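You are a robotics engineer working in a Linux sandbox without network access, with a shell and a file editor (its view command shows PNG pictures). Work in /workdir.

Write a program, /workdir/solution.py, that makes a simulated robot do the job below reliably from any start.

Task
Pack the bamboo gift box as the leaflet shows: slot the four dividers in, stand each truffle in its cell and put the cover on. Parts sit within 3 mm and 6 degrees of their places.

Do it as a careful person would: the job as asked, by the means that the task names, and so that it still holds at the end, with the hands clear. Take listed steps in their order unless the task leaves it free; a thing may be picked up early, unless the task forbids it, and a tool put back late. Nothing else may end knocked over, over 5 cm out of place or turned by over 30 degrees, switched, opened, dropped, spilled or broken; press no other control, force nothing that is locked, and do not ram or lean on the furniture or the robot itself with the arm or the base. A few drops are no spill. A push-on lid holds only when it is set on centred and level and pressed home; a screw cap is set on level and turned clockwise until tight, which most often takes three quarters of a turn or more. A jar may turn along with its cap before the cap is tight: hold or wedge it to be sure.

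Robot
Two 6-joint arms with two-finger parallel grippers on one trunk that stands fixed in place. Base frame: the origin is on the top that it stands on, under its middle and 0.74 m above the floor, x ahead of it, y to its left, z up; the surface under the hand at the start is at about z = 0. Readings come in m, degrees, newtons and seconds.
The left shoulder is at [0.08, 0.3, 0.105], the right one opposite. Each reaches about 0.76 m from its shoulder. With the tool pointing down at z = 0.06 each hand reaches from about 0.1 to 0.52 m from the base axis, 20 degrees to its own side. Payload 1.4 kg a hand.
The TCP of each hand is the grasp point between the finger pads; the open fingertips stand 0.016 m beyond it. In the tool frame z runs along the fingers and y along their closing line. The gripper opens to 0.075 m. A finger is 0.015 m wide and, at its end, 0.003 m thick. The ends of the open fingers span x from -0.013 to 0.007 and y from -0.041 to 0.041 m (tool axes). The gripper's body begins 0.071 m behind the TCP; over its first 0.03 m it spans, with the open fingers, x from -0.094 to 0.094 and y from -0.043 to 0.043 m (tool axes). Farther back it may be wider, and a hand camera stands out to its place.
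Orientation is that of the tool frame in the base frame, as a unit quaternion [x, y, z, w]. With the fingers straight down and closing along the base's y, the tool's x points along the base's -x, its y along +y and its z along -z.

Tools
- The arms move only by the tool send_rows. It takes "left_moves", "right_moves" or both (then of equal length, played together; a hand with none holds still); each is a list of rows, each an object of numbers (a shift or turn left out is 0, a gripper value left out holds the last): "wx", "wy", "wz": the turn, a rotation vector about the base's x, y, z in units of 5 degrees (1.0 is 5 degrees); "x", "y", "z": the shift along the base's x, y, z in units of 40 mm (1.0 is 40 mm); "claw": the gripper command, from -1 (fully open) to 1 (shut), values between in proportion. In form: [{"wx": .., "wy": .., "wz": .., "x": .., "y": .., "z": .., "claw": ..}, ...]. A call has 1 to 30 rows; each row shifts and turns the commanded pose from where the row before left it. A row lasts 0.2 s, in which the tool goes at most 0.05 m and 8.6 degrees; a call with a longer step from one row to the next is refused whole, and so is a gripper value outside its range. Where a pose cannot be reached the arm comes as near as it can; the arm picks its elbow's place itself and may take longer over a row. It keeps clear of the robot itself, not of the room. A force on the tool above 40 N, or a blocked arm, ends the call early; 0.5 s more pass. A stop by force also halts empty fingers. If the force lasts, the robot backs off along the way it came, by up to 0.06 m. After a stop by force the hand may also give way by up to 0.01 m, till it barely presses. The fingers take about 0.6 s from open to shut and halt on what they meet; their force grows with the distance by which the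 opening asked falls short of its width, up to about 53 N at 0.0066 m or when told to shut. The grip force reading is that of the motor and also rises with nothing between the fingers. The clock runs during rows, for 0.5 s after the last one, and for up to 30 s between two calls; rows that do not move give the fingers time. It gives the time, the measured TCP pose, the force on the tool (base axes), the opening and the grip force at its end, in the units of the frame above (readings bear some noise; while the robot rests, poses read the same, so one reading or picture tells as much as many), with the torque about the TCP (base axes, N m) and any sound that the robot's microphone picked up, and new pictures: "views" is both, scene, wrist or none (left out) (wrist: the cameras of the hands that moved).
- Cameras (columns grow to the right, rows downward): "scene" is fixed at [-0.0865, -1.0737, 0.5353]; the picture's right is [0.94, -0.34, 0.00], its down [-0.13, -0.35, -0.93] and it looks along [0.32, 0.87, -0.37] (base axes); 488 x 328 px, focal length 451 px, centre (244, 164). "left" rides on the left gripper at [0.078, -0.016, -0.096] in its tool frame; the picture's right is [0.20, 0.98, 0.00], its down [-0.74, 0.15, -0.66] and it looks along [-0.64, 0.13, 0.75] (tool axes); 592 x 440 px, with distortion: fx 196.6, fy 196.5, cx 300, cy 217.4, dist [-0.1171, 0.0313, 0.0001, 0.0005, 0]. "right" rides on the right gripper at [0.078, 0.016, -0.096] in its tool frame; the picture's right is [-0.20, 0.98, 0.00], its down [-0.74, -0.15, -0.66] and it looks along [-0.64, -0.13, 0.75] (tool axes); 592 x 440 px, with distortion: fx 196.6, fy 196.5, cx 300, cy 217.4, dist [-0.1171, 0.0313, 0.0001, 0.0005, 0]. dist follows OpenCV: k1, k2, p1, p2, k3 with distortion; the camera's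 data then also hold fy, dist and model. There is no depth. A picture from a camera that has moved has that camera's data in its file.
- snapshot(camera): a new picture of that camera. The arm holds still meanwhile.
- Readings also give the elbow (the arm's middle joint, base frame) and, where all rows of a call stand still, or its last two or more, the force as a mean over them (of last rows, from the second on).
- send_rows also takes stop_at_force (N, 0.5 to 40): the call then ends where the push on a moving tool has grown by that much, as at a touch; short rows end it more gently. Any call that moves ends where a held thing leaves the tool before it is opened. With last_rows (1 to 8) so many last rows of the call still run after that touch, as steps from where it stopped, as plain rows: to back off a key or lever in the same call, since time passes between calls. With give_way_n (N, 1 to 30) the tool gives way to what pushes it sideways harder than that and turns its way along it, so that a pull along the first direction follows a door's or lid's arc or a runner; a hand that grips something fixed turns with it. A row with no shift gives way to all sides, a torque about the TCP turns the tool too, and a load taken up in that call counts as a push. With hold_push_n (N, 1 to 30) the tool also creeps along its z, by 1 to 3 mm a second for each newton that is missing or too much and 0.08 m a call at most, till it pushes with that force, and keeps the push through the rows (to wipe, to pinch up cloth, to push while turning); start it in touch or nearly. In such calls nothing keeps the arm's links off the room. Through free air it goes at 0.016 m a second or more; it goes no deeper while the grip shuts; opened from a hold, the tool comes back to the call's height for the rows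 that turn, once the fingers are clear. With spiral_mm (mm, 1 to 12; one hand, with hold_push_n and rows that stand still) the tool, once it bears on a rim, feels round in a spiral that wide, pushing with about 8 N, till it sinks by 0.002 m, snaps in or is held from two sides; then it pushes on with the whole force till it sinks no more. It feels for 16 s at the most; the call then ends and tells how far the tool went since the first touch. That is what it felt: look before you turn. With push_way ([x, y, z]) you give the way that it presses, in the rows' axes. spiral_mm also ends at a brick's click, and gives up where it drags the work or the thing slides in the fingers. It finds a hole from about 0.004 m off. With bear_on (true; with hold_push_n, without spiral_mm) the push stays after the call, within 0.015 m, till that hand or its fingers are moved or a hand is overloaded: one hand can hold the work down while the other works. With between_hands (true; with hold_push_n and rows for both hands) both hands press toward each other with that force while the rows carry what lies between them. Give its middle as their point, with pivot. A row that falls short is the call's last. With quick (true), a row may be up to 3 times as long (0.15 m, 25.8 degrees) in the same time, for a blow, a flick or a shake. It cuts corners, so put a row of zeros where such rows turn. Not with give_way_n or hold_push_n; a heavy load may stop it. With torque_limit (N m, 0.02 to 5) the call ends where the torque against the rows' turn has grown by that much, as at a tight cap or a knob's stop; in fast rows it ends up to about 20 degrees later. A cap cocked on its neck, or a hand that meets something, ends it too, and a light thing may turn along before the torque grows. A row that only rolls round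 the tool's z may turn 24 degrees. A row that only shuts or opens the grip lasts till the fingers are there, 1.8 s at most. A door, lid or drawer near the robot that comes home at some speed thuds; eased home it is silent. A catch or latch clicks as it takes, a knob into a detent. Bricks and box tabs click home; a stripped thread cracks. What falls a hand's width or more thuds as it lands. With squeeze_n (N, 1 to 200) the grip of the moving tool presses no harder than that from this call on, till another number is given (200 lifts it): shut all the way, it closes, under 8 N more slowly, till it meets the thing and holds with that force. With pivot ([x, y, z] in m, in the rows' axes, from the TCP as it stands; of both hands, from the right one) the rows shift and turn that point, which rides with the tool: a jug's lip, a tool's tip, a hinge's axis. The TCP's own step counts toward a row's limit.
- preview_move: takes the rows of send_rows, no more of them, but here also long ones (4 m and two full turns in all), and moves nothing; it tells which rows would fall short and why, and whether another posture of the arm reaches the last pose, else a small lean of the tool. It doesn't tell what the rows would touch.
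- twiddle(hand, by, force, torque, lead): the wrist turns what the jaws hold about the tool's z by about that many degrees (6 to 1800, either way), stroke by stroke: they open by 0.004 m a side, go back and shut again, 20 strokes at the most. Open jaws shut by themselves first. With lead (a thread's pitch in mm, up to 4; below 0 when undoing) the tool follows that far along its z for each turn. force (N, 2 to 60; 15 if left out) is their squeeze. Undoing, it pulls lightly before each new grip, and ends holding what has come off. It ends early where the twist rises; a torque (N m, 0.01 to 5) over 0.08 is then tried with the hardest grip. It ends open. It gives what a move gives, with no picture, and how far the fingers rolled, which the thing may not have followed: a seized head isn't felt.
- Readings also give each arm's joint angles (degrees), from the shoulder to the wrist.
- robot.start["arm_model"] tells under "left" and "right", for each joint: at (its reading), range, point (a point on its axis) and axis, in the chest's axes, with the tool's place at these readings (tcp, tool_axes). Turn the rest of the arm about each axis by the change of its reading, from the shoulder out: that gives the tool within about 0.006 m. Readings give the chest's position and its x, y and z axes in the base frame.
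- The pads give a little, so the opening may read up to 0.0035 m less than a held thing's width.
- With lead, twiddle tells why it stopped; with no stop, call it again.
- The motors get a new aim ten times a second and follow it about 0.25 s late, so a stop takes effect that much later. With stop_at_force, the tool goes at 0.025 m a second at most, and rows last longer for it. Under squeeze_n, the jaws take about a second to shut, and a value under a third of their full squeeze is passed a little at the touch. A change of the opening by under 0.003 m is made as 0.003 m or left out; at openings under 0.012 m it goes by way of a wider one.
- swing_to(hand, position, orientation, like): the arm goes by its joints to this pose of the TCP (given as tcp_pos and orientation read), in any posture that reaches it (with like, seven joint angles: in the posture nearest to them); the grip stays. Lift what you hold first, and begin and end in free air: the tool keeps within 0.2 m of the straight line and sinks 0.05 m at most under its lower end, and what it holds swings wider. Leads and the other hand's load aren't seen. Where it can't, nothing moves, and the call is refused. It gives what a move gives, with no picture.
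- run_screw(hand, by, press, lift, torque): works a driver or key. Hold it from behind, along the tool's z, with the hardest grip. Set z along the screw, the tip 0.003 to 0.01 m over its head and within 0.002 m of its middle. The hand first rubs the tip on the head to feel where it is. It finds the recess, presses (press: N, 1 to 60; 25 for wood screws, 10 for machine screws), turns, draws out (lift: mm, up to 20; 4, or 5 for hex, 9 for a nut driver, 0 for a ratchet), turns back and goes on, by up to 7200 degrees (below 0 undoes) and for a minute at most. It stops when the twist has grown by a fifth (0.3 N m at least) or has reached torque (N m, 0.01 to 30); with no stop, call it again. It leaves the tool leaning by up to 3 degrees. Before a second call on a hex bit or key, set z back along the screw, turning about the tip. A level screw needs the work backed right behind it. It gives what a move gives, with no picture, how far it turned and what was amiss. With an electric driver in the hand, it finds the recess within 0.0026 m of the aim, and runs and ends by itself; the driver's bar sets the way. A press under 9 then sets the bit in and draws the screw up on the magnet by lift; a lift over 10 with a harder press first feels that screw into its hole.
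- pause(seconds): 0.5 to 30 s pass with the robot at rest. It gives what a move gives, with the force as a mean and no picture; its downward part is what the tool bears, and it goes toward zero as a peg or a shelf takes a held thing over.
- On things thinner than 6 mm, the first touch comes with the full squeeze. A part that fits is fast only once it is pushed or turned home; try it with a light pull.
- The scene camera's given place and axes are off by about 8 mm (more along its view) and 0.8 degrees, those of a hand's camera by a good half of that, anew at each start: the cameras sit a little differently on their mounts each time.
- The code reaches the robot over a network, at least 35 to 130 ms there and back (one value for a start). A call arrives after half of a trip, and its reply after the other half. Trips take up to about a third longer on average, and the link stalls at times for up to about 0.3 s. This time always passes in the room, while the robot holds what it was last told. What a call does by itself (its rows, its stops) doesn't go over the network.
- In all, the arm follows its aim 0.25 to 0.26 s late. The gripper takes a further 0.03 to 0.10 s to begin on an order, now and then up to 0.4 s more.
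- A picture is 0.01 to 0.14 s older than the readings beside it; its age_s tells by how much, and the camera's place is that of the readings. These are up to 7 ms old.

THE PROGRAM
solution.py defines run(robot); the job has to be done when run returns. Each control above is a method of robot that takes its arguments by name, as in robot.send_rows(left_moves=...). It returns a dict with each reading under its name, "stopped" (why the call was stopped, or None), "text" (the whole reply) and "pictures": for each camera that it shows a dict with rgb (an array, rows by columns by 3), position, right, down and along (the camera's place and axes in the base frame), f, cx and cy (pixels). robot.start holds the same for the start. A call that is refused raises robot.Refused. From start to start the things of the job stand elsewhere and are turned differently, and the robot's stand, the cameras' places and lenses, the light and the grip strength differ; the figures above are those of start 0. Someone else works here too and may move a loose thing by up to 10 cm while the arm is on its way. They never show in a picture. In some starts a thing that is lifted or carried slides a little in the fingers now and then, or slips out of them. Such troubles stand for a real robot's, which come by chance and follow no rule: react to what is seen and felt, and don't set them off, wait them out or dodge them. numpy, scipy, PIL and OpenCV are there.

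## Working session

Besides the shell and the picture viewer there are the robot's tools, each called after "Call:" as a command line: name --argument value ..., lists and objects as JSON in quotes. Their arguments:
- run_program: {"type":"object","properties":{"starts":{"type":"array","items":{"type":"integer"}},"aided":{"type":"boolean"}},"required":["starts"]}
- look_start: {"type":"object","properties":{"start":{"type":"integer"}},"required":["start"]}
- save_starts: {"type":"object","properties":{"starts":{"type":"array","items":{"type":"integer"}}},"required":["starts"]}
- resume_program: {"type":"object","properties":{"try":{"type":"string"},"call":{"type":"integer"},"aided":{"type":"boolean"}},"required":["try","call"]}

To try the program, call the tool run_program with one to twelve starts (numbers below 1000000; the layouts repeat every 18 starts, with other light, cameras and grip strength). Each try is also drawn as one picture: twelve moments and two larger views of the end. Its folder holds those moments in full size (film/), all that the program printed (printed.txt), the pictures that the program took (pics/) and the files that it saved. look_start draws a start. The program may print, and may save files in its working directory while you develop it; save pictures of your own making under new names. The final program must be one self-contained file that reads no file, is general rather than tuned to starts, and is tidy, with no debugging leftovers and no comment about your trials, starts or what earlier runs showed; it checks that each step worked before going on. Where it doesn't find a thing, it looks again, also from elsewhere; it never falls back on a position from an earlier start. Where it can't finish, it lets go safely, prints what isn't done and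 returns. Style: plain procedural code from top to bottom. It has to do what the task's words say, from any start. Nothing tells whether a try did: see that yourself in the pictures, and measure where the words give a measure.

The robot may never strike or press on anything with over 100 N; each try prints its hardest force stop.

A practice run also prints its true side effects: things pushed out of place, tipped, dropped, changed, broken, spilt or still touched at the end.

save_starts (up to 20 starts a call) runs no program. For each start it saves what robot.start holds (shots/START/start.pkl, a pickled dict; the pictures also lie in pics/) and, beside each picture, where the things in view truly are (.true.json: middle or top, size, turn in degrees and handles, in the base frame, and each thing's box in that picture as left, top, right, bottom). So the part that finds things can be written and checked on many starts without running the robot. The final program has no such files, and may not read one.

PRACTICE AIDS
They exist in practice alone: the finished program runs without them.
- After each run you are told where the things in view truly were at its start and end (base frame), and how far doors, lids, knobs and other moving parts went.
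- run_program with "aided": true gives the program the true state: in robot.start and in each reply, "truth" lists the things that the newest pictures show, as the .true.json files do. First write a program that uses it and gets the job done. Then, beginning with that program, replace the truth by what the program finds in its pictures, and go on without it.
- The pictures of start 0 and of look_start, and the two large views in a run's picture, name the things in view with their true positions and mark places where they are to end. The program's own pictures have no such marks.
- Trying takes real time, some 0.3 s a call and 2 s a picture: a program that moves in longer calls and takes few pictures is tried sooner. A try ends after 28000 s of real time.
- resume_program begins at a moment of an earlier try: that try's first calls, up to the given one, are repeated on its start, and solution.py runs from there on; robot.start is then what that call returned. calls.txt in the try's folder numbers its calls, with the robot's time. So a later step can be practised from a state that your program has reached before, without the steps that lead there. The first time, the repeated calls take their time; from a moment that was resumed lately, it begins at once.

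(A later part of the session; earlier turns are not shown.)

```bash
cd /workdir/dev/p; cat a_geo.py b_arm.py c_pic.py d_track.py
```

```text
import cv2
import numpy as np
from scipy.ndimage import gaussian_filter1d, map_coordinates, maximum_filter1d
from scipy.optimize import least_squares
from scipy.spatial.transform import Rotation

inv, norm = np.linalg.inv, np.linalg.norm
HANDS = ("left", "right")
MM, DEG = 0.001, np.pi / 180


class Trouble(Exception):
    """A step that can't be carried through."""


# ---------------------------------------------------------------- poses and cameras

def twist(x):
    """The 4 x 4 pose for a shift and a rotation vector; also for a list of them."""
    x = np.asarray(x, float)
    pose = np.zeros(x.shape[:-1] + (4, 4))
    pose[..., :3, :3] = Rotation.from_rotvec(x[..., 3:]).as_matrix()
    pose[..., :3, 3], pose[..., 3, 3] = x[..., :3], 1
    return pose


def untwist(pose):
    return np.concatenate([pose[..., :3, 3], Rotation.from_matrix(pose[..., :3, :3]).as_rotvec()], -1)


def shift(x=0.0, y=0.0, z=0.0, yaw=0.0):
    return twist([x, y, z, 0, 0, yaw])


def frame(axes, position):
    return twist(np.r_[position, Rotation.from_matrix(np.transpose(axes)).as_rotvec()])


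def pointing(position, yaw, lean=0.0):
    """A tool pose with the fingers down; they lean toward the direction yaw, away from the camera."""
    return shift(*position, yaw) @ twist([0, 0, 0, 0, np.pi - lean, 0])


def apply(pose, points):
    return np.asarray(points) @ pose[:3, :3].T + pose[:3, 3]


def adjoint(pose):
    turn = pose[:3, :3]
    return np.block([[turn, np.cross(pose[:3, 3], turn.T).T], [np.zeros((3, 3)), turn]])


def yaw_of(pose):
    return np.arctan2(pose[1, 0], pose[0, 0])


def wrap(angle, period=2 * np.pi):
    return (angle + period / 2) % period - period / 2


def project(picture, points):
    """Pixels of points that are given in the camera's frame."""
    depth = np.maximum(points[..., 2], MM)
    x, y = points[..., 0] / depth, points[..., 1] / depth
    k1, k2, p1, p2, k3 = picture["dist"]
    r = np.minimum(x * x + y * y, 6)
    gain = 1 + r * (k1 + r * (k2 + r * k3))
    return np.stack([picture["cx"] + picture["f"] * (x * gain + 2 * p1 * x * y + p2 * (r + 2 * x * x)),
                     picture["cy"] + picture["fy"] * (y * gain + 2 * p2 * x * y + p1 * (r + 2 * y * y))], -1)


def rays(picture, pixels):
    """Unit directions through pixels, in the camera's frame."""
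    lens = np.array([[picture["f"], 0, picture["cx"]], [0, picture["fy"], picture["cy"]], [0, 0, 1]])
    flat = cv2.undistortPointsIter(np.reshape(pixels, (-1, 1, 2)).astype(float), lens,
                                   np.array(picture["dist"], float), None, None, (3, 50, 1e-9))[:, 0]
    way = np.c_[flat, np.ones(len(flat))]
    return way / norm(way, axis=1, keepdims=True)


def sample(image, pixels):
    at = np.moveaxis(pixels[..., ::-1], -1, 0)
    return np.stack([map_coordinates(image[..., c], at, order=1, mode="nearest") for c in range(image.shape[2])], -1)
# ---------------------------------------------------------------- arms and their errors
# One Kalman filter holds how each link of each arm truly sits, and where the larger things lie on the table.

JOINTS = [0, 1, 3, 4, 5, 6]
ERRORS = {"left": slice(0, 48), "right": slice(48, 96)}
PLACES = {"box": slice(96, 99), "stand": slice(99, 102), "cover": slice(102, 105), "slate": slice(105, 108)}
SIZE = 108
PLAY = np.r_[[0.6 * MM] * 3, [0.2 * DEG] * 3]
FRICTION = np.array([0.05, 0.1, 0.1, 0.5, 0.3, 0.5]) * DEG
LEAST_BEND = 12 * DEG
ARMS, WORLD = {}, {}


def tool_reading(reply, hand):
    return twist(np.r_[reply[hand + "_tcp_pos"], Rotation.from_quat(reply[hand + "_orientation"]).as_rotvec()])


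def camera_reading(picture):
    return frame([picture["right"], picture["down"], picture["along"]], picture["position"])


def set_up(robot):
    WORLD.update(robot=robot, state=np.zeros(SIZE), spread=np.zeros((SIZE, SIZE)), found=set(),
                 leaflet=leaflet_at(0.42, 0.05, 0), waiting=list(STAND_SLOTS), slotted=0, filled=set(), loose=[], failed=[],
                 taken=None, cover="off")
    for hand in HANDS:
        model, start = robot.start["arm_model"][hand], robot.start
        points = np.add(model["point"], start["chest position"])[JOINTS]
        axes = np.array(model["axis"])[JOINTS]
        mount = inv(tool_reading(start, hand)) @ camera_reading(start["pictures"][hand])
        ARMS[hand] = dict(
            base=points[0], steps=[shift(*step) for step in np.diff(points, axis=0, prepend=0)],
            axes=axes / norm(axes, axis=1, keepdims=True),
            tool=frame(model["tool_axes"], np.add(model["tcp"], start["chest position"]) - points[-1]),
            zero=np.array(model["at"]), limits=(np.array(model["range"]) - np.c_[model["at"]])[JOINTS] * DEG,
            mount=mount, eye=mount, aim=np.zeros(6), sag=np.zeros(6), astray=False)
        upper, lower = np.diff(points[1:4], axis=0)
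        ARMS[hand]["limits"][2, 0] = LEAST_BEND - np.arccos(upper @ lower / norm(upper) / norm(lower))
        doubt(hand, 1)
    note(robot.start)


def doubt(hand, share):
    """Allows for errors in all the links of an arm, of that share of their usual size."""
    sigma = np.tile(np.r_[[4 * MM] * 3, [0.02] * 3], (8, 1))
    sigma[0], sigma[3, 4], sigma[5, 5] = np.r_[[12 * MM] * 3, [0.01] * 3], 0.07, 0.05
    sigma[6], sigma[7] = np.r_[[5 * MM] * 3, [0.007] * 3], PLAY
    WORLD["spread"][ERRORS[hand], ERRORS[hand]] += np.diag(share * sigma.ravel()) ** 2


def note(reply):
    """Takes over a reply's readings."""
    WORLD["reply"] = reply
    for hand, arm in ARMS.items():
        roughly = (reply[hand + "_joint angles"] - arm["zero"])[JOINTS] * DEG
        arm["angles"] = solve(hand, tool_reading(reply, hand), true=False, angles=roughly)[0][0]
        arm["width"], arm["force"] = reply[hand + "_grip_width"], reply[hand + "_gripper_force"]
    return reply


def links(hand, angles=None, true=True):
    """Frames of the six joints, the camera (twice) and the tool: as they truly lie, or as they are read."""
    arm = ARMS[hand]
    angles = arm["angles"] if angles is None else angles
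    errors = twist(WORLD["state"][ERRORS[hand]].reshape(8, 6) * true)
    pose, frames = np.tile(np.eye(4), angles.shape[:-1] + (1, 1)), []
    for j in range(6):
        frames.append(pose @ arm["steps"][j] @ errors[j])
        pose = frames[-1] @ twist(angles[..., j, None] * np.r_[0, 0, 0, arm["axes"][j]])
    camera = pose @ arm["tool"] @ arm["mount"] @ errors[6] @ errors[7]
    return frames + [camera, camera, camera @ inv(arm["eye" if true else "mount"])]


def tool_pose(hand):
    return links(hand)[-1]


def solve(hand, goals, true=True, angles=None):
    """Joint angles for tool poses, and how far each set stays within the joints' ranges (below 0: out of reach)."""
    arm, goals = ARMS[hand], np.reshape(goals, (-1, 4, 4))
    if angles is None:
        angles = np.zeros((len(goals), 6))
        wrist = goals[:, :3, 3] - 0.15 * goals[:, :3, 2] - arm["base"]
        angles[:, 0] = np.arctan2(wrist[:, 1], wrist[:, 0]) * arm["axes"][0, 2]
        angles[:, 5] = wrap(np.arctan2(-goals[:, 0, 1], goals[:, 1, 1]) - angles[:, 0] * arm["axes"][0, 2])
        angles[:, 5] *= arm["axes"][5, 2]
    angles = np.array(angles, ndmin=2)
    for _ in range(30):
        frames = links(hand, angles, true)
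        tool = frames[-1]
        miss = np.c_[(goals - tool)[:, :3, 3], untwist(goals @ inv(tool))[:, 3:]]
        if np.abs(miss).max() < 1e-5:
            break
        axes = np.stack([frames[j][:, :3, :3] @ arm["axes"][j] for j in range(6)], 1)
        levers = np.stack([(tool - frames[j])[:, :3, 3] for j in range(6)], 1)
        slope = np.concatenate([np.cross(axes, levers), axes], 2)
        step = np.linalg.solve(slope @ slope.transpose(0, 2, 1) + 1e-5 * np.eye(6), slope @ miss[..., None])[..., 0]
        angles = wrap(angles + step / np.maximum(1, np.abs(step).max(1, keepdims=True) / 0.4))
    margin = np.minimum(angles - arm["limits"][:, 0], arm["limits"][:, 1] - angles).min(1)
    return angles, np.where(np.abs(miss).max(1) < MM, margin, -1)


def place_of(name):
    x, y, yaw = WORLD["state"][PLACES[name]]
    return shift(x, y, 0, yaw)


def loosen(name, distance, angle):
    """Allows for a thing having been moved."""
    WORLD["spread"][PLACES[name], PLACES[name]] += np.diag([distance, distance, angle]) ** 2


def camera_of(picture):
    return links(picture["hand"], picture["angles"])[7]


def expect(picture, name):
    """A thing's pose as the picture should show it, and how that depends on the filter's state."""
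    frames, place = links(picture["hand"], picture["angles"]), place_of(name)
    slope = np.zeros((6, SIZE))
    slope[:, ERRORS[picture["hand"]]] = np.hstack([-adjoint(inv(place) @ link) for link in frames[:8]])
    slope[:, PLACES[name]] = adjoint(shift(yaw=-yaw_of(place)))[:, [0, 1, 5]]
    return inv(frames[7]) @ place, slope


def renew_play(hand):
    """The last of an arm's errors is the play of its joints, which is new after each move."""
    play = slice(ERRORS[hand].stop - 6, ERRORS[hand].stop)
    WORLD["state"][play] = WORLD["spread"][play] = WORLD["spread"][:, play] = 0
    WORLD["spread"][play, play] = np.diag(PLAY ** 2)


def is_surprising(picture, name, seen, weight):
    expected, slope = expect(picture, name)
    miss = untwist(inv(expected) @ seen)
    return miss @ inv(slope @ WORLD["spread"] @ slope.T + inv(weight + np.eye(6))) @ miss > 25


def learn(picture, name, seen, weight):
    """Corrects the filter by a thing's pose as a picture shows it."""
    before, spread = WORLD["state"], WORLD["spread"]
    noise = inv(weight + np.eye(6))
    for _ in range(3):
        expected, slope = expect(picture, name)
        gain = spread @ slope.T @ inv(slope @ spread @ slope.T + noise)
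        WORLD["state"] = before + gain @ (untwist(inv(expected) @ seen) + slope @ (WORLD["state"] - before))
    keep = np.eye(SIZE) - gain @ slope
    WORLD["spread"] = keep @ spread @ keep.T + gain @ noise @ gain.T


# ---------------------------------------------------------------- moving

def bearing_of(hand, point):
    x, y = point[:2] - ARMS[hand]["base"][:2]
    return np.arctan2(y, x)


def eased(hand, goal):
    """The pose, leaned outward as far as the arm needs in order to reach it."""
    bearing = bearing_of(hand, goal[:3, 3])
    leans = np.outer(np.arange(0, 50, 3) * DEG, [0, 0, 0, np.sin(bearing), -np.cos(bearing), 0])
    goals = shift(*goal[:3, 3]) @ twist(leans) @ shift(*-goal[:3, 3]) @ goal
    return goals[np.argmax(solve(hand, goals)[1] > 3 * DEG)]


def in_range(hand, angles):
    return np.clip(angles, *(ARMS[hand]["limits"] + [DEG, -DEG]).T)


def way_to(hand, start, end, stride):
    """Tool poses from one posture to another, as they are read; the way curves round the arm's base."""
    poses, base = links(hand, np.linspace(start, end, 41), true=False)[-1], ARMS[hand]["base"]
    x, y, z = (poses[[0, -1], :3, 3] - base).T
    radius, bearing, height = np.linspace(*np.c_[np.hypot(x, y), np.arctan2(y, x), z], 41).T
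    places = base + np.c_[radius * np.cos(bearing), radius * np.sin(bearing), height]
    steps = np.c_[norm(np.diff(places, axis=0), axis=1) / stride,
                  norm(untwist(poses[1:] @ inv(poses[:-1]))[:, 3:], axis=1) / (6 * DEG)]
    shares = np.linspace(0, 1, int(40 * steps.max()) + 2)[1:]
    angles = start + np.outer(shares, end - start)
    poses = links(hand, angles, true=False)[-1]
    poses[:, :3, 3] = np.transpose([np.interp(shares * 40, np.arange(41), column) for column in places.T])
    angles, margins = solve(hand, poses, False, angles)
    poses[margins > -1] = links(hand, in_range(hand, angles), true=False)[-1][margins > -1]
    return poses


def rows_along(poses):
    steps = np.c_[np.diff(poses[:, :3, 3], axis=0) / (40 * MM), untwist(poses[1:] @ inv(poses[:-1]))[:, 3:] / (5 * DEG)]
    return [dict(zip(("x", "y", "z", "wx", "wy", "wz"), map(float, step))) for step in steps]


def send(hand, rows, **options):
    for first in range(0, len(rows), 30):
        reply = note(WORLD["robot"].send_rows(**{hand + "_moves": rows[first:first + 30]}, **options))
        if reply["stopped"]:
            break
    return reply


def presses(hand):
    return WORLD["reply"][hand + "_wrist_force"][2] > 11


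def step_to(hand, goal, stride):
    """One pass toward a true tool pose. Each joint is led on by as much as its weight and friction hold it back.
    After a pass that was cut short, the next one shows where the robot's own aim has got to."""
    arm = ARMS[hand]
    (end,), (margin,) = solve(hand, goal)
    if margin < 0:
        raise Trouble("a pose is out of the %s arm's reach" % hand)
    lead = in_range(hand, end + arm["sag"] + FRICTION * np.tanh((end - arm["angles"]) / (0.2 * DEG))) - end
    poses = way_to(hand, arm["angles"] + lead, end + lead, stride)
    aim = links(hand, arm["aim"], true=False)[-1]
    if norm(arm["aim"] - arm["angles"] - lead) > 2.2 * DEG:
        poses = np.concatenate([way_to(hand, arm["aim"], arm["angles"] + lead, 20 * MM), poses])
    reply = send(hand, rows_along(np.concatenate([[aim], poses])) + [{"x": 0.0}])
    if reply["stopped"] or "out of reach" in reply["text"]:
        arm.update(aim=arm["angles"] + arm["sag"], astray=True)
    elif presses(hand):
        arm.update(aim=end + lead)
    elif arm["astray"]:
        arm.update(aim=arm["angles"] + lead, astray=False)
    else:
        arm.update(aim=end + lead, sag=arm["sag"] + 0.5 * np.clip(end - arm["angles"], -0.5 * DEG, 0.5 * DEG))
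    return reply


def off_by(hand, goal):
    """How far the tool is from a pose; a turn counts about as much as it moves the end of a divider."""
    miss = untwist(inv(tool_pose(hand)) @ goal)
    return max(norm(miss[:2]), abs(miss[2]) / 1.5, 0.06 * norm(miss[3:]))


def move(hand, goal, within=1.0, stride=35 * MM):
    """Moves to a true tool pose, and corrects up to four times till the tool is that near it. False if it is stopped."""
    for count in range(5):
        stopped = step_to(hand, goal, stride)["stopped"]
        if stopped and "left the tool" not in stopped:
            return False
        if count > 0 if ARMS[hand]["astray"] else off_by(hand, goal) < within or presses(hand):
            break
    return True


def grip(hand, width, **options):
    send(hand, [{"claw": float(1 - width / (37.5 * MM))}], **options)
# ---------------------------------------------------------------- pictures

# Corners of a finger (y from its pad outward) and of the gripper's body, in the tool's frame.
FINGER = np.array([(x, y, z) for xs, thick, z in (((-7, 6), 3, 16), ((-22, 6), 8, 1), ((-45, 6), 17, -24),
                                                   ((-65, 6), 29, -46), ((-65, 6), 29, -70))
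                   for x in xs for y in (0, thick)]) * MM
BODY = np.array([(x, y, z) for x in (-60, 7) for y in (-50, 50) for z in (-61, -90)]) * MM
FINGERTIPS = np.array([[6, -39, 16], [6, 39, 16]]) * MM


def fingers(width, corners=FINGER):
    return [(corners + [0, width / 2, 0]) * [1, side, 1] for side in (-1, 1)]


def look(hand):
    """A picture from the hand's camera, with the posture it was taken in; "image" is in units of the table's colour."""
    picture, arm = dict(WORLD["robot"].snapshot(camera=hand)["pictures"][hand]), ARMS[hand]
    arm["angles"] = solve(hand, camera_reading(picture) @ inv(arm["mount"]), False, arm["angles"])[0][0]
    renew_play(hand)
    picture.update(hand=hand, angles=arm["angles"], width=arm["width"])
    return prepare(picture)


def prepare(picture):
    some = picture["rgb"][:220:3, ::3].reshape(-1, 3) + 1.0
    warmth = np.log(some[:, 0] / some[:, 2])
    table = (some.min(1) > 80) & (some.max(1) < 252) & (np.abs(warmth - 0.17) < 0.22)
    picture["image"] = (picture["rgb"] / np.median(some[table] if table.sum() > 50 else some, 0)).astype(np.float32)
    mask_hand(picture)
    return picture


def mask_hand(picture):
    """Marks the pixels that the hand itself fills."""
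    mask, to_camera = np.zeros(picture["rgb"].shape[:2], np.uint8), inv(ARMS[picture["hand"]]["eye"])
    for part in fingers(picture["width"]) + [BODY]:
        for first in range(0, len(part) - 4, 4) if len(part) > 8 else (0,):
            corners = project(picture, apply(to_camera, part[first:first + 8]))
            cv2.fillConvexPoly(mask, cv2.convexHull(corners.round().astype(np.int32)), 1)
    mask[330:] = 1
    picture["mask"] = cv2.dilate(mask, np.ones((7, 7))) > 0


def find_fingertips(pictures):
    """Measures where the camera sits on the hand, from the open fingertips, which are dark in all its pictures."""
    arm, picture = ARMS[pictures[0]["hand"]], pictures[0]
    grey = np.percentile([one["rgb"].mean(2) for one in pictures], 75, axis=0).astype(np.float32)
    tips = []
    for u, v in project(picture, apply(inv(arm["mount"]), FINGERTIPS)).astype(int):
        patch = cv2.resize(grey[v - 28:v + 36, u - 26:u + 26], None, fx=6, fy=6, interpolation=cv2.INTER_CUBIC)
        labels = cv2.connectedComponents((patch < np.percentile(patch, (3, 70)).mean()).astype(np.uint8))[1]
        rows, columns = np.nonzero(labels == np.bincount(labels[-1], labels[-1] > 0).argmax())
        tips.append([(columns[rows < rows.min() + 9].mean() - 2.5) / 6 + u - 26, (rows.min() - 3) / 6 + v - 28])
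    offset = least_squares(lambda x: (project(picture, apply(inv(shift(*x) @ arm["mount"]), FINGERTIPS)) - tips).ravel(),
                           np.zeros(3)).x
    arm["eye"] = shift(*offset) @ arm["mount"]
    for one in pictures:
        mask_hand(one)


def in_view(picture, points):
    """Pixels of points in the camera's frame, and whether each lies in the picture and clear of the hand."""
    pixels, size = project(picture, points), np.array(picture["mask"].shape[::-1])
    good = (points[..., 2] > 0.03) & (norm(points[..., :2], axis=-1) < 2 * points[..., 2])
    good &= (np.abs(pixels - size / 2) < size / 2 - 3).all(-1)
    good[good] = ~picture["mask"][pixels[good][:, 1].astype(int), pixels[good][:, 0].astype(int)]
    return pixels, good


def from_above(picture, camera, height, middle, half, cell):
    """The picture laid flat at that height: colours, what is in view, and the cells' places (rows along y)."""
    steps = np.arange(-round(half / cell), round(half / cell) + 1) * cell
    places = np.stack([*np.meshgrid(middle[0] + steps, middle[1] + steps), np.full((len(steps),) * 2, height)], -1)
    pixels, good = in_view(picture, apply(inv(camera), places))
    return cv2.remap(picture["image"], pixels.astype(np.float32), None, cv2.INTER_LINEAR), good, places


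def hues(colours):
    """How much warmer than the table colours are (red over blue), and how much redder (red over green)."""
    logs = np.log(np.maximum(colours, 0) + 0.03)
    return logs[..., 0] - logs[..., 2], logs[..., 0] - logs[..., 1]


def ramp(value, low, high):
    return np.clip((value - low) / (high - low), 0, 1)
# ---------------------------------------------------------------- seeing things with straight edges
# Such a thing is a list of blocks (low corner, high corner, material); its pose is fitted to the edges in a picture.

TABLE, WOOD, STRIP, GOLD, SLOT, STONE, OTHER = range(7)
SHADES = np.array([[1, 1, 1], [1, 1, 1], [0.95, 0.7, 0.5], [0.5, 0.32, 0.18], [1.15, 1.08, 0.95], [0.66, 0.59, 0.44],
                   [0.72, 0.56, 0.2], [0.6, 0.46, 0.15], [0.35, 0.22, 0.12], [0.35, 0.22, 0.12],
                   [0.55, 0.62, 0.74], [0.25, 0.28, 0.33], [0, 0, 0], [0, 0, 0]])
FLOOR, RIM, PITCH = 8 * MM, 26 * MM, 49 * MM
STRIP_HALF, STRIP_HEIGHT = 75.5 * MM, 18 * MM
STAND_SLOTS, STAND_TOP = np.array([-54, -18, 18, 54]) * MM, 30 * MM
COVER_TOP, SLATE_TOP, SLATE_HALF = 40 * MM, 6 * MM, 95 * MM


def block(x, y, z, material):
    """Ranges are in mm."""
    return np.r_[np.transpose([x, y, z]).ravel() * MM, material]


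def turned(blocks, quarters):
    """The blocks, turned about z by each of these numbers of quarter turns."""
    result = []
    for turn in (shift(yaw=q * np.pi / 2).round() for q in quarters):
        for one in blocks:
            corners = apply(turn, one[:6].reshape(2, 3))
            result.append(np.r_[corners.min(0), corners.max(0), one[6]])
    return result


def strip_block(y, bottom):
    return block((-75, 75), (y / MM - 1.5, y / MM + 1.5), (bottom / MM, bottom / MM + 18.02), STRIP)


BOX = [block((-88, 88), (-88, 88), (0, 8), WOOD)] + turned(
    [block((72, 80), (-80, 80), (8, 26), WOOD)]
    + [block((71.99, 76), (y - 3.8, y + 3.8), (24, 26.01), SLOT) for y in (-24.5, 24.5)], range(4))
STAND = turned([block((43, 57), (-68, 68), (0, 19), WOOD)], (0, 2)) + [block((-43, 43), (-6, 6), (0, 6), WOOD)]
COVER = turned([block((79.4, 84), (-84, 84), (37.2, 40), GOLD)], range(4))
SLATE = [block((-95, 95), (-95, 95), (0, 6), STONE)]


def cast(blocks, eye, ways):
    """What rays meet: the face's row in SHADES, and its distance."""
    ways = np.where(np.abs(ways) < 1e-9, 1e-9, ways)[:, None]
    one, other = (blocks[:, :3] - eye) / ways, (blocks[:, 3:6] - eye) / ways
    near = np.minimum(one, other)
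    distance = near.max(2)
    distance[(distance > np.maximum(one, other).min(2)) | (distance < 0)] = 9
    first = np.arange(len(ways)), distance.argmin(1)
    face = 2 * blocks[first[1], 6].astype(int) + (near[first].argmax(1) < 2)
    return np.where(distance[first] < 9, face, TABLE), distance[first]


def outline(blocks, gap=4 * MM):
    """Points along all edges of the blocks, and the edges' directions."""
    points, ways = [], []
    for one in blocks[blocks[:, 6] != OTHER]:
        for axis in range(3):
            count, u, v = round((one[axis + 3] - one[axis]) / gap), (axis + 1) % 3, (axis + 2) % 3
            for i, j in ((0, 0), (0, 3), (3, 0), (3, 3)):
                edge = np.zeros((count, 3))
                edge[:, axis] = np.interp(np.arange(count) + 0.5, (0, count), one[[axis, axis + 3]])
                edge[:, u], edge[:, v] = one[u + i], one[v + j]
                points.append(edge)
                ways.append(np.tile(np.eye(3)[axis], (count, 1)))
    return np.vstack(points), np.vstack(ways)


def tones(colours):
    """Brightness and warmth."""
    return np.stack([colours.mean(-1), 2 * (colours[..., 0] - colours[..., 2])], -1)


def visible_edges(picture, pose, blocks, edges):
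    """The edge points that should show, with their pixels, normals and the step in tone across them."""
    pixels, good = in_view(picture, apply(pose, edges[0]))
    points, ways, pixels = edges[0][good], edges[1][good], pixels[good]
    if not len(points):
        return points, pixels, pixels, pixels
    along = project(picture, apply(pose, points + ways * 1e-4)) - pixels
    length = norm(along, axis=1)
    normals, eye = along[:, ::-1] * [-1, 1] / length[:, None], inv(pose)[:3, 3]
    faces, distances = np.array([cast(blocks, eye, rays(picture, pixels + normals * side) @ pose[:3, :3])
                                 for side in (-1.6, -0.1, 0.1, 1.6)]).transpose(1, 0, 2)
    faces = faces.astype(int)
    steps = tones(SHADES[faces[2]]) - tones(SHADES[faces[1]])
    good = (norm(steps, axis=1) > 0.1) & (distances[1:3].min(0) > norm(points - eye, axis=1) - 2 * MM)
    good &= (length > 0.04) & (faces[0] == faces[1]) & (faces[2] == faces[3]) & (faces.max(0) < 2 * OTHER)
    return points[good], pixels[good], normals[good], steps[good]


def edge_slopes(picture, pose, points, normals):
    """How far edge points move along their normals for a twist of the pose."""
    pixels = project(picture, apply(pose, points))
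    return np.stack([((project(picture, apply(pose @ nudge, points)) - pixels) * normals).sum(1) * 1e5
                     for nudge in twist(np.eye(6) * 1e-5)], 1)


def edge_profiles(picture, pixels, normals, steps, offsets):
    """Along each normal: the strength of the expected step, and how much it looks like that step (0 to 1)."""
    across = pixels[:, None] + normals[:, None] * offsets[:, None]
    along = (normals[:, ::-1] * [1, -1])[:, None]
    tone = tones(np.mean([sample(picture["image"], across + along * k) for k in (-1, 0, 1)], 0))
    spacing, size = offsets[1] - offsets[0], norm(steps, axis=1)[:, None]
    change = gaussian_filter1d(tone, 0.6 / spacing, axis=1, order=1) / spacing
    strength = (change * steps[:, None]).sum(2) / size
    alike = np.clip((strength / (norm(change, axis=2) + 1e-6) - 0.5) / 0.3, 0, 1)
    return strength, alike * np.clip(strength / (tone[..., 0] + 0.15) / (0.12 * size), 0, 1)


def track(picture, guess, blocks, spread):
    """A thing's pose in the camera's frame near a guess, the share of its edges that fit, and the pose's weight."""
    blocks, pose, prior = np.array(blocks), guess, inv(spread)
    edges, chance = outline(blocks), np.random.default_rng(0)
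    for scale in (1, 0.4, 0.15):
        points, pixels, normals, steps = visible_edges(picture, pose, blocks, edges)
        if len(points) < 20:
            return pose, 0, np.zeros((6, 6))
        slopes, root = edge_slopes(picture, pose, points, normals), np.linalg.cholesky(spread) * scale
        reach = np.clip(2.5 * np.percentile(norm(slopes @ root, axis=1), 90), 4, 40).round()
        fits = edge_profiles(picture, pixels, normals, steps, np.arange(-reach, reach + 0.1, 0.5))[1]
        fits[:, [0, -1]] = 0
        so_far, middle, rows = untwist(inv(guess) @ pose), np.zeros(6), np.arange(len(points))
        for _ in range(7):
            blur = np.median(norm(slopes @ root, axis=1))
            soft = gaussian_filter1d(maximum_filter1d(fits, int(blur * 0.6) * 2 + 1, axis=1), 1 + blur * 0.4, axis=1)
            tries = middle + chance.standard_normal((1200, 6)) @ root.T
            scores = soft[rows, np.clip((tries @ slopes.T + reach) * 2 + 0.5, 0, 4 * reach).astype(int)].mean(1)
            best = tries[np.argsort(0.003 * ((tries + so_far) @ prior * (tries + so_far)).sum(1) - scores)[:40]]
            middle, root = best.mean(0), np.linalg.cholesky(1.3 * np.cov(best.T) + spread * (scale / 100) ** 2)
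        pose = pose @ twist(middle)
    offsets = np.arange(-4, 4.1, 0.25)
    for _ in range(3):
        points, pixels, normals, steps = visible_edges(picture, pose, blocks, edges)
        if len(points) < 20:
            return pose, 0, np.zeros((6, 6))
        strength, fits = edge_profiles(picture, pixels, normals, steps, offsets)
        peaks = (strength >= np.roll(strength, 1, 1)) & (strength >= np.roll(strength, -1, 1)) & (abs(offsets) < 2.6)
        scores, rows = peaks * strength * fits * np.exp(-offsets ** 2 / 6), np.arange(len(points))
        at = np.clip(scores.argmax(1), 1, len(offsets) - 2)
        low, top, high = (strength[rows, at + k] for k in (-1, 0, 1))
        quality = fits[rows, at] * (scores[rows, at] > 0)
        found = (offsets[at] + 0.125 * (low - high) / np.minimum(low - 2 * top + high, -1e-9)) * (quality > 0)
        slopes, so_far, step = edge_slopes(picture, pose, points, normals), untwist(inv(guess) @ pose), np.zeros(6)
        for _ in range(8):
            left = found - slopes @ step
            weighted = slopes.T * quality / (1 + (left / 0.6) ** 2) ** 2 / 1.5 ** 2
            step = np.linalg.solve(weighted @ slopes + prior, weighted @ found - prior @ so_far)
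        pose = pose @ twist(step)
    return pose, np.mean((quality > 0.4) & (np.abs(left) < 1)), weighted @ slopes
```

```bash
cd /workdir/dev/p; cat e_find.py f_truffle.py
```

```text
# ---------------------------------------------------------------- finding box, stand, cover, slate and leaflet

CELL = 3 * MM


def solids(name):
    """A thing's blocks, with all that stands in it by now."""
    if name in ("cover", "slate"):
        return COVER if name == "cover" else SLATE
    if name == "stand":
        return STAND + [strip_block(y, STAND_TOP - STRIP_HEIGHT) for y in WORLD["waiting"]]
    strips = [turned([strip_block((k % 2 - 0.5) * PITCH, FLOOR)], [k // 2])[0] for k in range(WORLD["slotted"])]
    places = [np.array(cell)[:, None] * PITCH / MM + (-12, 12) for cell in WORLD["filled"]]
    return BOX + strips + [block(x, y, (8, 34), OTHER) for x, y in places]


def evidence(name, colours):
    """From -1 to 1: how much colours look like that thing's."""
    warm, red = hues(colours)
    bright = colours.mean(-1)
    if name == "cover":
        return 2 * ramp(warm - 1.6 * red, 0.05, 0.3) * ramp(warm, 0.15, 0.4) * (bright > 0.12) - 1
    if name == "slate":
        return 2 * ramp(-warm, 0.1, 0.18) * ramp(bright, 1, 0.85) - 1
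    if name == "leaflet":
        return 2 * ramp(-warm, 0.04, 0.12) * ramp(bright, 0.7, 0.9) - 1
    return 2 * ramp(red, 0.1, 0.2) * ramp(warm, 0.2, 0.4) * (bright > 0.12) - 1


def template(name, yaw):
    """Weights for the evidence round a thing's middle (the leaflet: the middle of its foot), seen from above."""
    steps = np.arange(-85, 86) * CELL if name == "leaflet" else np.arange(-50, 51) * CELL
    x, y = (apply(shift(yaw=-yaw), np.stack(np.meshgrid(steps, steps, 0), -1))[:, :, 0, :2] / MM).transpose(2, 0, 1)
    side = np.maximum(abs(x), abs(y))
    if name == "box":
        inside, outside = side < 86, (side > 94) & (side < 112)
    elif name == "slate":
        inside, outside = side < 92, (side > 100) & (side < 125)
    elif name == "cover":
        inside, outside = abs(side - 82) < 4, abs(abs(side - 82) - 14) < 4
    elif name == "stand":
        inside = (abs(abs(x) - 50) < 7) & (abs(y) < 68) | (abs(x) < 50) & (abs(y) < 4)
        outside = (abs(abs(abs(x) - 50) - 22) < 9) & (abs(y) < 68) & (abs(y) > 12) | (abs(x) < 60) & (abs(abs(y) - 84) < 8)
    else:
        inside = (x > 0) & (x < 15) & (abs(y) < 210)
        outside = (x < 0) & (x > -20) & (abs(y) < 240) | (x > 0) & (x < 15) & (abs(abs(y) - 228) < 14)
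    return (inside / inside.sum() - outside / outside.sum()).astype(np.float32) / 2


def search(name, pictures):
    """The likeliest places (score, x, y, yaw) of a thing in pictures."""
    height = {"box": 17 * MM, "stand": 15 * MM, "cover": COVER_TOP, "slate": SLATE_TOP, "leaflet": 0}[name]
    total = count = 0
    for picture in pictures:
        camera = camera_of(picture)
        colours, good, places = from_above(picture, camera, height, (0.35, 0), 0.66, CELL)
        weight = good / norm(places - camera[:3, 3], axis=-1) ** 4
        total, count = total + weight * evidence(name, colours), count + weight
    seen = (total / (count + 10)).astype(np.float32)
    yaws = {"stand": np.arange(0, 180, 5), "leaflet": np.arange(-45, 46, 2)}.get(name, np.arange(0, 90, 4)) * DEG
    scores = np.array([cv2.filter2D(seen, -1, template(name, yaw), borderType=cv2.BORDER_CONSTANT) for yaw in yaws])
    best, found = scores.max(0), []
    for _ in range(3):
        at = np.unravel_index(best.argmax(), best.shape)
        found.append((best[at], *places[at][:2], yaws[scores[:, at[0], at[1]].argmax()]))
        best[norm(places - places[at], axis=-1) < 0.03] = -1
    return found


def sight(picture, name, spread=None):
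    """Fits a thing near where it is expected, or farther off if it fits much better there; the filter learns from that.
    A surprise is put down to the thing having moved or, where that can't explain it, to the arm."""
    guess, slope = expect(picture, name)
    expected = slope @ WORLD["spread"] @ slope.T
    spread = 2 * expected if spread is None else spread(guess, expected)
    seen, support, weight = track(picture, guess, solids(name), spread)
    if support < (0.85 if name == "slate" else 0.7):
        farther = track(picture, guess, solids(name), spread + np.diag([6 * MM] * 3 + [2 * DEG] * 3) ** 2)
        if farther[1] > max(support + 0.1, 0.6):
            seen, support, weight = farther
    if support < (0.3 if name == "box" and WORLD["cover"] == "on" else 0.5):
        return False
    before = WORLD["spread"].copy()
    if is_surprising(picture, name, seen, weight):
        loosen(name, 20 * MM, 10 * DEG)
    if is_surprising(picture, name, seen, weight):
        WORLD["spread"] = before
        doubt(picture["hand"], 0.5)
    learn(picture, name, seen, weight)
    return True


def spread_after_search(guess, expected):
    """A search fixes the thing's turn and the line of sight to it."""
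    way = inv(guess)[:3, 3] / norm(guess[:3, 3])
    known = np.diag([0, 0, 0, 0, 0, (4 * DEG) ** -2])
    known[:3, :3] = (np.eye(3) - np.outer(way, way)) / (7 * MM) ** 2
    return inv(inv(2 * expected) + known)


def discover(pictures, name):
    """Looks for a thing anywhere in these pictures; gives the one that shows it, or None."""
    state, spread, where = WORLD["state"], WORLD["spread"], PLACES[name]
    candidates = [(*found, k) for k, one in enumerate(pictures) for found in search(name, [one])]
    for score, x, y, yaw, k in sorted(candidates, reverse=True)[:4]:
        WORLD["state"], WORLD["spread"] = state.copy(), spread.copy()
        WORLD["state"][where] = x, y, state[where][2] + wrap(yaw - state[where][2], np.pi / (1 if name == "stand" else 2))
        WORLD["spread"][where] = WORLD["spread"][:, where] = 0
        loosen(name, 0.1, 0.5)
        if score > 0.12 and sight(pictures[k], name, spread_after_search):
            WORLD["found"].add(name)
            return pictures[k]
    WORLD["state"], WORLD["spread"] = state, spread
    return None


def shown(picture, name):
    """The share of a thing that should be in the picture and near enough."""
    points = apply(expect(picture, name)[0], outline(np.array(solids(name)), 20 * MM)[0])
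    return np.mean(in_view(picture, points)[1] & (norm(points, axis=1) < 0.42))


def study(pictures, name):
    """Learns a thing's place, and the arm's errors, from all pictures that show it."""
    first = max(pictures, key=lambda one: shown(one, name))
    if not (name in WORLD["found"] and sight(first, name)):
        first = discover(pictures, name)
    for picture in sorted(pictures, key=lambda one: -shown(one, name)):
        if first and picture is not first and shown(picture, name) > 0.35:
            renew_play(picture["hand"])
            sight(picture, name)
    return first is not None


def look_about(hand):
    """A picture; where it shows the box or the slate, the arm's errors are learnt anew from them."""
    picture = look(hand)
    for name in ("box", "slate"):
        if name in WORLD["found"] and shown(picture, name) > 0.35:
            loosen(name, 0.3 * MM, 0.1 * DEG)
            sight(picture, name)
    return picture


def leaflet_at(x, y, yaw):
    """The leaflet leans back; its z runs up the sheet from the middle of its foot."""
    return shift(x, y, 0, yaw) @ twist([0, 0, 0, 0, 25 * DEG, 0])


def behind_leaflet(eye, points):
    eye, points = apply(inv(WORLD["leaflet"]), eye), apply(inv(WORLD["leaflet"]), points)
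    crossing = eye + (points - eye) * np.clip(eye[0] / (eye[0] - points[..., :1] + 1e-9), 0, 1)
    return (points[..., 0] > -8 * MM) & (np.abs(crossing[..., 1]) < 0.225)
# ---------------------------------------------------------------- seeing truffles
# A truffle is a dict of its kind, its middle and its axis (from foot to top).

KINDS = ("pink", "white", "dark")
HALF_HEIGHT, DOT = 14 * MM, 13.2 * MM
PROFILE = np.array([(12, -14), (13, -2), (12.3, 5), (11.2, 8.8), (8.6, 11.5), (4.5, 13.1), (2, 13.8)]) * MM
SKIN = np.array([(r * np.cos(a), r * np.sin(a), z) for r, z in PROFILE for a in np.arange(36) * 10 * DEG])
UP = np.array([0, 0, 1.0])
GRAIN, PATCH = 0.5 * MM, 76


def axis_for(tilt, yaw):
    return np.array([np.sin(tilt) * np.cos(yaw), np.sin(tilt) * np.sin(yaw), np.cos(tilt)])


LYING = [axis_for(tilt * DEG, yaw * DEG) for tilt, step in ((86, 15), (110, 20), (134, 30)) for yaw in range(0, 360, step)]


def tilt_of(axis):
    return np.arccos(np.clip(axis[2], -1, 1))


def is_lying(axis):
    return tilt_of(axis) > 50 * DEG


def along(axis, position):
    """A pose whose z runs along the axis and whose y is level."""
    return shift(*position, np.arctan2(axis[1], axis[0])) @ twist([0, 0, 0, 0, tilt_of(axis), 0])


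def blur(image, mm):
    return cv2.GaussianBlur(image.astype(np.float32), (0, 0), mm)


def ring_mean(image, inner, outer):
    steps = np.arange(-int(outer), int(outer) + 1)
    radius = np.hypot(*np.meshgrid(steps, steps))
    ring = ((radius >= inner) & (radius <= outer)).astype(np.float32)
    return cv2.filter2D(image.astype(np.float32), -1, ring / ring.sum())


def body_evidence(kind, colours):
    """From 0 to 1: how much colours look like that chocolate."""
    (warm, red), bright = hues(colours), colours.mean(-1)
    if kind == "pink":
        return ramp(red, 0.15, 0.3) * ramp(red - warm, -0.05, 0.1)
    if kind == "dark":
        return ramp(bright, 0.55, 0.4) * ramp(warm, -0.15, -0.02) * ramp(warm - red, 0.3, 0.15) * ramp(red, 0.01, 0.06)
    return ramp(bright, 0.2, 0.42) * ramp(warm + 0.25 * ramp(bright, 1, 1.15), -0.06, 0.03) * ramp(red, 0.14, 0.07)


def dot_tone(kind, colours):
    """A tone in which the dot on that chocolate stands out, and how much the hue is like the dot's (0 to 1)."""
    (warm, red), green = hues(colours), np.log(colours[..., 1] + 0.03)
    if kind == "pink":
        return -2 * red, ramp(red, 0.19, 0.11) * ramp(warm, -0.22, -0.12)
    if kind == "dark":
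        return green, ramp(warm - red, 0.1, 0.28)
    return -0.7 * green, ramp(red, 0.06, 0.16)


def dot_evidence(kind, colours, per_mm):
    """From 0 to 1: how much each place looks like the dot, which stands out on nearly all sides."""
    tone, hue = dot_tone(kind, blur(colours, per_mm))
    steps = [(round(5 * per_mm * np.cos(a)), round(5 * per_mm * np.sin(a))) for a in np.arange(8) * 45 * DEG]
    return hue * ramp(tone - np.sort([np.roll(tone, step, (0, 1)) for step in steps], 0)[-3], 0.1, 0.4)


def patch_at(picture, point):
    """The picture as a camera would take it that looks straight at the point."""
    camera = camera_of(picture)
    distance = norm(point - camera[:3, 3])
    view = along((point - camera[:3, 3]) / distance, camera[:3, 3])
    steps = np.arange(-PATCH, PATCH + 1) * GRAIN
    pixels, good = in_view(picture, apply(inv(camera) @ view, np.stack(np.meshgrid(steps, steps, distance), -1)[:, :, 0]))
    colours = np.maximum(cv2.remap(picture["image"], pixels.astype(np.float32), None, cv2.INTER_CUBIC), 0)
    smooth = blur(colours, 0.7)
    mixed = np.dstack([smooth.mean(2), 1.5 * (smooth[..., 0] - smooth[..., 2]), 1.5 * (smooth[..., 0] - smooth[..., 1])])
    change = np.stack(np.gradient(mixed, axis=(1, 0)), -1) * distance / picture["f"] / GRAIN
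    return dict(view=view, distance=distance, colours=colours, good=good, change=change, level=smooth.mean(2) + 0.2)


def in_patch(patch, points):
    points = apply(inv(patch["view"]), points)
    return points[..., :2] / points[..., 2:] * patch["distance"] / GRAIN + PATCH


def contour(patch, middle, axis):
    """Points along a truffle's outline in the patch, and their outward normals."""
    hull = cv2.convexHull(in_patch(patch, apply(along(axis, middle), SKIN)).astype(np.float32))[:, 0]
    hull = np.vstack([hull, hull[:1]])
    length = np.r_[0, np.cumsum(norm(np.diff(hull, axis=0), axis=1))]
    points = np.transpose([np.interp(np.arange(48) / 48 * length[-1], length, column) for column in hull.T])
    normals = (np.roll(points, -1, 0) - np.roll(points, 1, 0))[:, ::-1] * [1, -1]
    return points, normals / norm(normals, axis=1, keepdims=True)


def facing(patch, axis):
    return -axis @ patch["view"][:3, 2]


def match_truffle(patch, kind, middle, axes, reach):
    """The best (score, middle, axis) among these axes and all places across the view within reach of the middle."""
    reach, ways = int(reach / GRAIN), np.array([(np.cos(a), np.sin(a)) for a in np.arange(12) * 15 * DEG])
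    steps = norm(patch["change"] @ ways.T, axis=2) / patch["level"][..., None]
    edges = np.where(patch["good"][..., None], ramp(steps - np.roll(steps, 6, 2), 0.008, 0.06), 0.25)
    edges = [blur(cv2.dilate(edges[..., k], np.ones((2, 2))), 1) for k in range(12)]
    body = blur(np.where(patch["good"], body_evidence(kind, patch["colours"]), 0.3), 1)
    dot = cv2.dilate(dot_evidence(kind, patch["colours"], MM / GRAIN) * patch["good"], np.ones((3, 3)))

    def mean_at(images, points):
        corners = np.clip(np.round(points).astype(int) - reach, 0, 2 * (PATCH - reach))
        return np.mean([image[v:v + 2 * reach + 1, u:u + 2 * reach + 1] for image, (u, v) in zip(images, corners)], 0)

    found = []
    for axis in axes:
        points, normals = contour(patch, middle, axis)
        turns = np.round(np.arctan2(normals[:, 1], normals[:, 0]) / (15 * DEG)).astype(int) % 12
        score = mean_at([edges[turn] for turn in turns], points) + 0.1 * (axis[2] == 1) - 0.03 * (axis[2] < 0)
        score += 0.5 * (mean_at([body] * 24, (points - 7 * normals)[::2]) - mean_at([body] * 24, (points + 7 * normals)[::2]))
        shows, must_show = ramp(facing(patch, axis), -0.1, 0.3), ramp(facing(patch, axis), 0.6, 0.75)
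        dotted = mean_at([dot], [in_patch(patch, middle + DOT * axis)])
        score += 0.5 * shows * dotted + 0.15 * (1 - shows) - 0.25 * must_show * ramp(dotted, 0.5, 0.1)
        v, u = np.unravel_index(score.argmax(), score.shape)
        found.append((score[v, u], middle + patch["view"][:3, :2] @ [u - reach, v - reach] * GRAIN, axis))
    return max(found, key=lambda one: one[0])


def dot_in(patch, kind, guess, reach=4 * MM):
    """The middle of the dot in the patch near a guessed point, or None."""
    places = np.stack(np.meshgrid(*[np.arange(2 * PATCH + 1)] * 2), -1)
    near = patch["good"] & (norm(places - in_patch(patch, guess), axis=2) * GRAIN < reach)
    fits = dot_evidence(kind, patch["colours"], MM / GRAIN) * near
    if fits.max() < 0.4:
        return None
    at, tone = places.reshape(-1, 2)[blur(fits, 2).argmax()], dot_tone(kind, patch["colours"])[0]
    for _ in range(3):
        radius = norm(places - at, axis=2) * GRAIN / MM
        ground, top = np.median(tone[(radius > 4.5) & (radius < 6)]), np.median(tone[radius < 2.5])
        share = ramp((tone - ground) / max(top - ground, 0.01), 0.35, 0.65) * (radius < 4.7)
        at = np.average(places.reshape(-1, 2), 0, share.ravel() + 1e-9)
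    return at


def at_height(patch, pixel, height):
    """The point of that height which shows at a pixel of the patch."""
    eye, way = patch["view"][:3, 3], patch["view"][:3, :3] @ np.r_[(pixel - PATCH) * GRAIN, patch["distance"]]
    return eye + way * (height - eye[2]) / way[2]


def in_box(point):
    return np.abs(apply(inv(place_of("box")), point)[:2]).max() < 78 * MM


def off_slate(point):
    """How far a point lies outside the slate, and in which direction."""
    local = apply(inv(place_of("slate")), point)[:2]
    out = np.sign(local) * np.maximum(np.abs(local) - SLATE_HALF, 0)
    return norm(out) if "slate" in WORLD["found"] else np.inf, np.arctan2(out[1], out[0]) + yaw_of(place_of("slate"))


def ways_to_tilt(point):
    """With its foot partly on the slate, a truffle tilts away from that."""
    distance, outward = off_slate(point)
    return [axis_for(20 * DEG, outward)] if 3 * MM < distance < 22 * MM else []


def ways_to_rest(point):
    return [UP] + LYING + ways_to_tilt(point)


def resting(patch, middle, axis):
    """The point on the line of sight to a truffle's middle where it rests on the box, the table, the slate or its edge."""
    pixel = in_patch(patch, middle)
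    on_slate = off_slate(at_height(patch, pixel, HALF_HEIGHT + SLATE_TOP / 2))[0] < 6 * MM
    ground = FLOOR if in_box(middle) else SLATE_TOP * (0.5 if 0.5 < axis[2] < 1 else on_slate)
    return at_height(patch, pixel, ground + (13 * MM if is_lying(axis) else HALF_HEIGHT))


def refine_truffle(patch, middle, axis, dot, turn):
    """Fits the middle, at its height, and the axis, within about that turn, to the outline and the dot."""
    start, x, offsets = along(axis, middle), np.zeros(5), np.arange(-4, 4.1, 0.5)
    pixel = patch["distance"] / 0.15

    def pose_for(x):
        return start @ twist(np.r_[x, 0])

    for _ in range(3):
        points, normals = contour(patch, pose_for(x)[:3, 3], pose_for(x)[:3, 2])
        across = points[:, None] + normals[:, None] * offsets[:, None]
        change = sample(patch["change"].reshape(*patch["good"].shape, 6), across).reshape(48, -1, 3, 2)
        steps = norm(np.einsum("nkcd,nd->nkc", change, normals), axis=2)
        rows, at = np.arange(48), 1 + (steps * np.exp(-offsets ** 2 / 24))[:, 1:-1].argmax(1)
        low, top, high = (steps[rows, at + k] for k in (-1, 0, 1))
        found = offsets[at] + np.clip(0.25 * (low - high) / np.minimum(low - 2 * top + high, -1e-9), -0.5, 0.5)
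        level, good = sample(np.dstack([patch["level"], patch["good"]]), across).transpose(2, 0, 1)
        weights = ramp(top / level[:, 8], 0.01, 0.08) * (good.min(1) > 0.9) / pixel

        def supports(x):
            return (in_patch(patch, apply(pose_for(x), SKIN)) @ normals.T).max(0)

        def misses(x):
            pose = pose_for(x)
            spot = [] if dot is None else (in_patch(patch, pose[:3, 3] + DOT * pose[:3, 2]) - dot) / (0.3 * pixel)
            return np.r_[(supports(x) - wanted) * weights / 1.2, spot, (pose[2, 3] - middle[2]) / (0.2 * MM), x[3:] / turn]

        wanted = supports(x) + found
        x = least_squares(misses, x, loss="soft_l1", f_scale=0.7, x_scale=[MM] * 3 + [0.1] * 2, max_nfev=8).x
    return pose_for(x)[:3, 3], pose_for(x)[:3, 2]


def see_truffle(picture, kind, near, reach=16 * MM, known=None):
    """The truffle of that kind near a place, or None. Its axis may be known already."""
    patch = patch_at(picture, near)
    score, middle, axis = match_truffle(patch, kind, near, ways_to_rest(near) if known is None else [known], reach)
    if score < 0.55:
        return None
    middle = resting(patch, middle, axis)
    patch = patch_at(picture, middle)
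    _, middle, axis = match_truffle(patch, kind, middle, ways_to_rest(middle) if known is None else [known], 5 * MM)
    middle = resting(patch, middle, axis)
    dot = dot_in(patch, kind, middle + DOT * axis) if facing(patch, axis) > 0.35 else None
    if known is None and not is_lying(axis):
        for tilted in ways_to_tilt(middle):
            halfway = (UP + tilted) / norm(UP + tilted)
            middle, free = refine_truffle(patch, resting(patch, middle + DOT * (axis - halfway), halfway), halfway, dot, 40 * DEG)
            axis = tilted if free[:2] @ tilted[:2] > 0.4 * tilted[:2] @ tilted[:2] else UP
            middle = resting(patch, middle, axis)
    if axis[2] == 1 and dot is not None:
        middle = at_height(patch, dot, middle[2] + DOT) - DOT * UP
    elif axis[2] == 1 or known is not None:
        middle = refine_truffle(patch, middle, axis, dot, 0.5 * DEG)[0]
    else:
        middle, axis = refine_truffle(patch, middle, axis, dot, (20 if is_lying(axis) else 4) * DEG)
    points, normals = contour(patch, middle, axis)
    inner = sample(np.dstack([body_evidence(kind, patch["colours"]) * patch["good"], patch["good"]]), points - 8 * normals)
    score = match_truffle(patch, kind, middle, [axis], 1.5 * MM)[0]
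    if score < 0.8 or inner[:, 0].sum() < 0.3 * inner[:, 1].sum() + 1:
        return None
    return dict(kind=kind, middle=middle, axis=axis, score=score)


def truffle_hints(picture):
    """Places in a picture that look somewhat like a truffle: (strength, kind, place)."""
    camera = camera_of(picture)
    colours, good, places = from_above(picture, camera, 20 * MM, camera[:2, 3], 0.3, 1.5 * MM)
    distance = norm(places - camera[:3, 3], axis=-1)
    good &= (distance < 0.38) & ~behind_leaflet(camera[:3, 3], places)
    good &= (norm(places[..., :2], axis=-1) > 0.06) & (places[..., 0] > 0.02)
    good &= np.abs(apply(inv(place_of("cover")), places)[..., :2]).max(-1) > 0.095
    good &= np.abs(apply(inv(place_of("stand")), places)[..., :2]).max(-1) > 0.078
    hints = []
    for kind in KINDS:
        body = body_evidence(kind, colours) * good
        strength = ring_mean(body, 0, 6) - 1.3 * ring_mean(body, 14, 18)
        if kind == "white":
            strength = np.maximum(0.6 * strength, 1.2 * dot_evidence(kind, colours, 1 / 1.5) * (ring_mean(colours.mean(2), 4, 6) > 0.5))
        strength = blur(strength * good, 1)
        peaks = (strength == cv2.dilate(strength, np.ones((17, 17)))) & (strength > 0.25)
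        hints += [(value - far, kind, place - 3 * MM * UP)
                  for value, far, place in zip(strength[peaks], distance[peaks], places[peaks])]
    return hints


def spot_truffles(pictures):
    """All truffles that the pictures show, the surest first."""
    found = []
    hints = [(*hint, picture) for picture in pictures for hint in truffle_hints(picture)]
    for _, kind, place, picture in sorted(hints, key=lambda hint: -hint[0])[:150]:
        if any(norm(place - one["middle"]) < 22 * MM and one["score"] > 1.6 for one in found):
            continue
        truffle = see_truffle(picture, kind, place)
        if truffle and truffle["score"] > 1:
            rivals = [one for one in found if norm((truffle["middle"] - one["middle"])[:2]) < 21 * MM]
            if all(one["score"] < truffle["score"] for one in rivals):
                found = [one for one in found if not any(one is rival for rival in rivals)] + [truffle]
    return sorted(found, key=lambda one: -one["score"])
```

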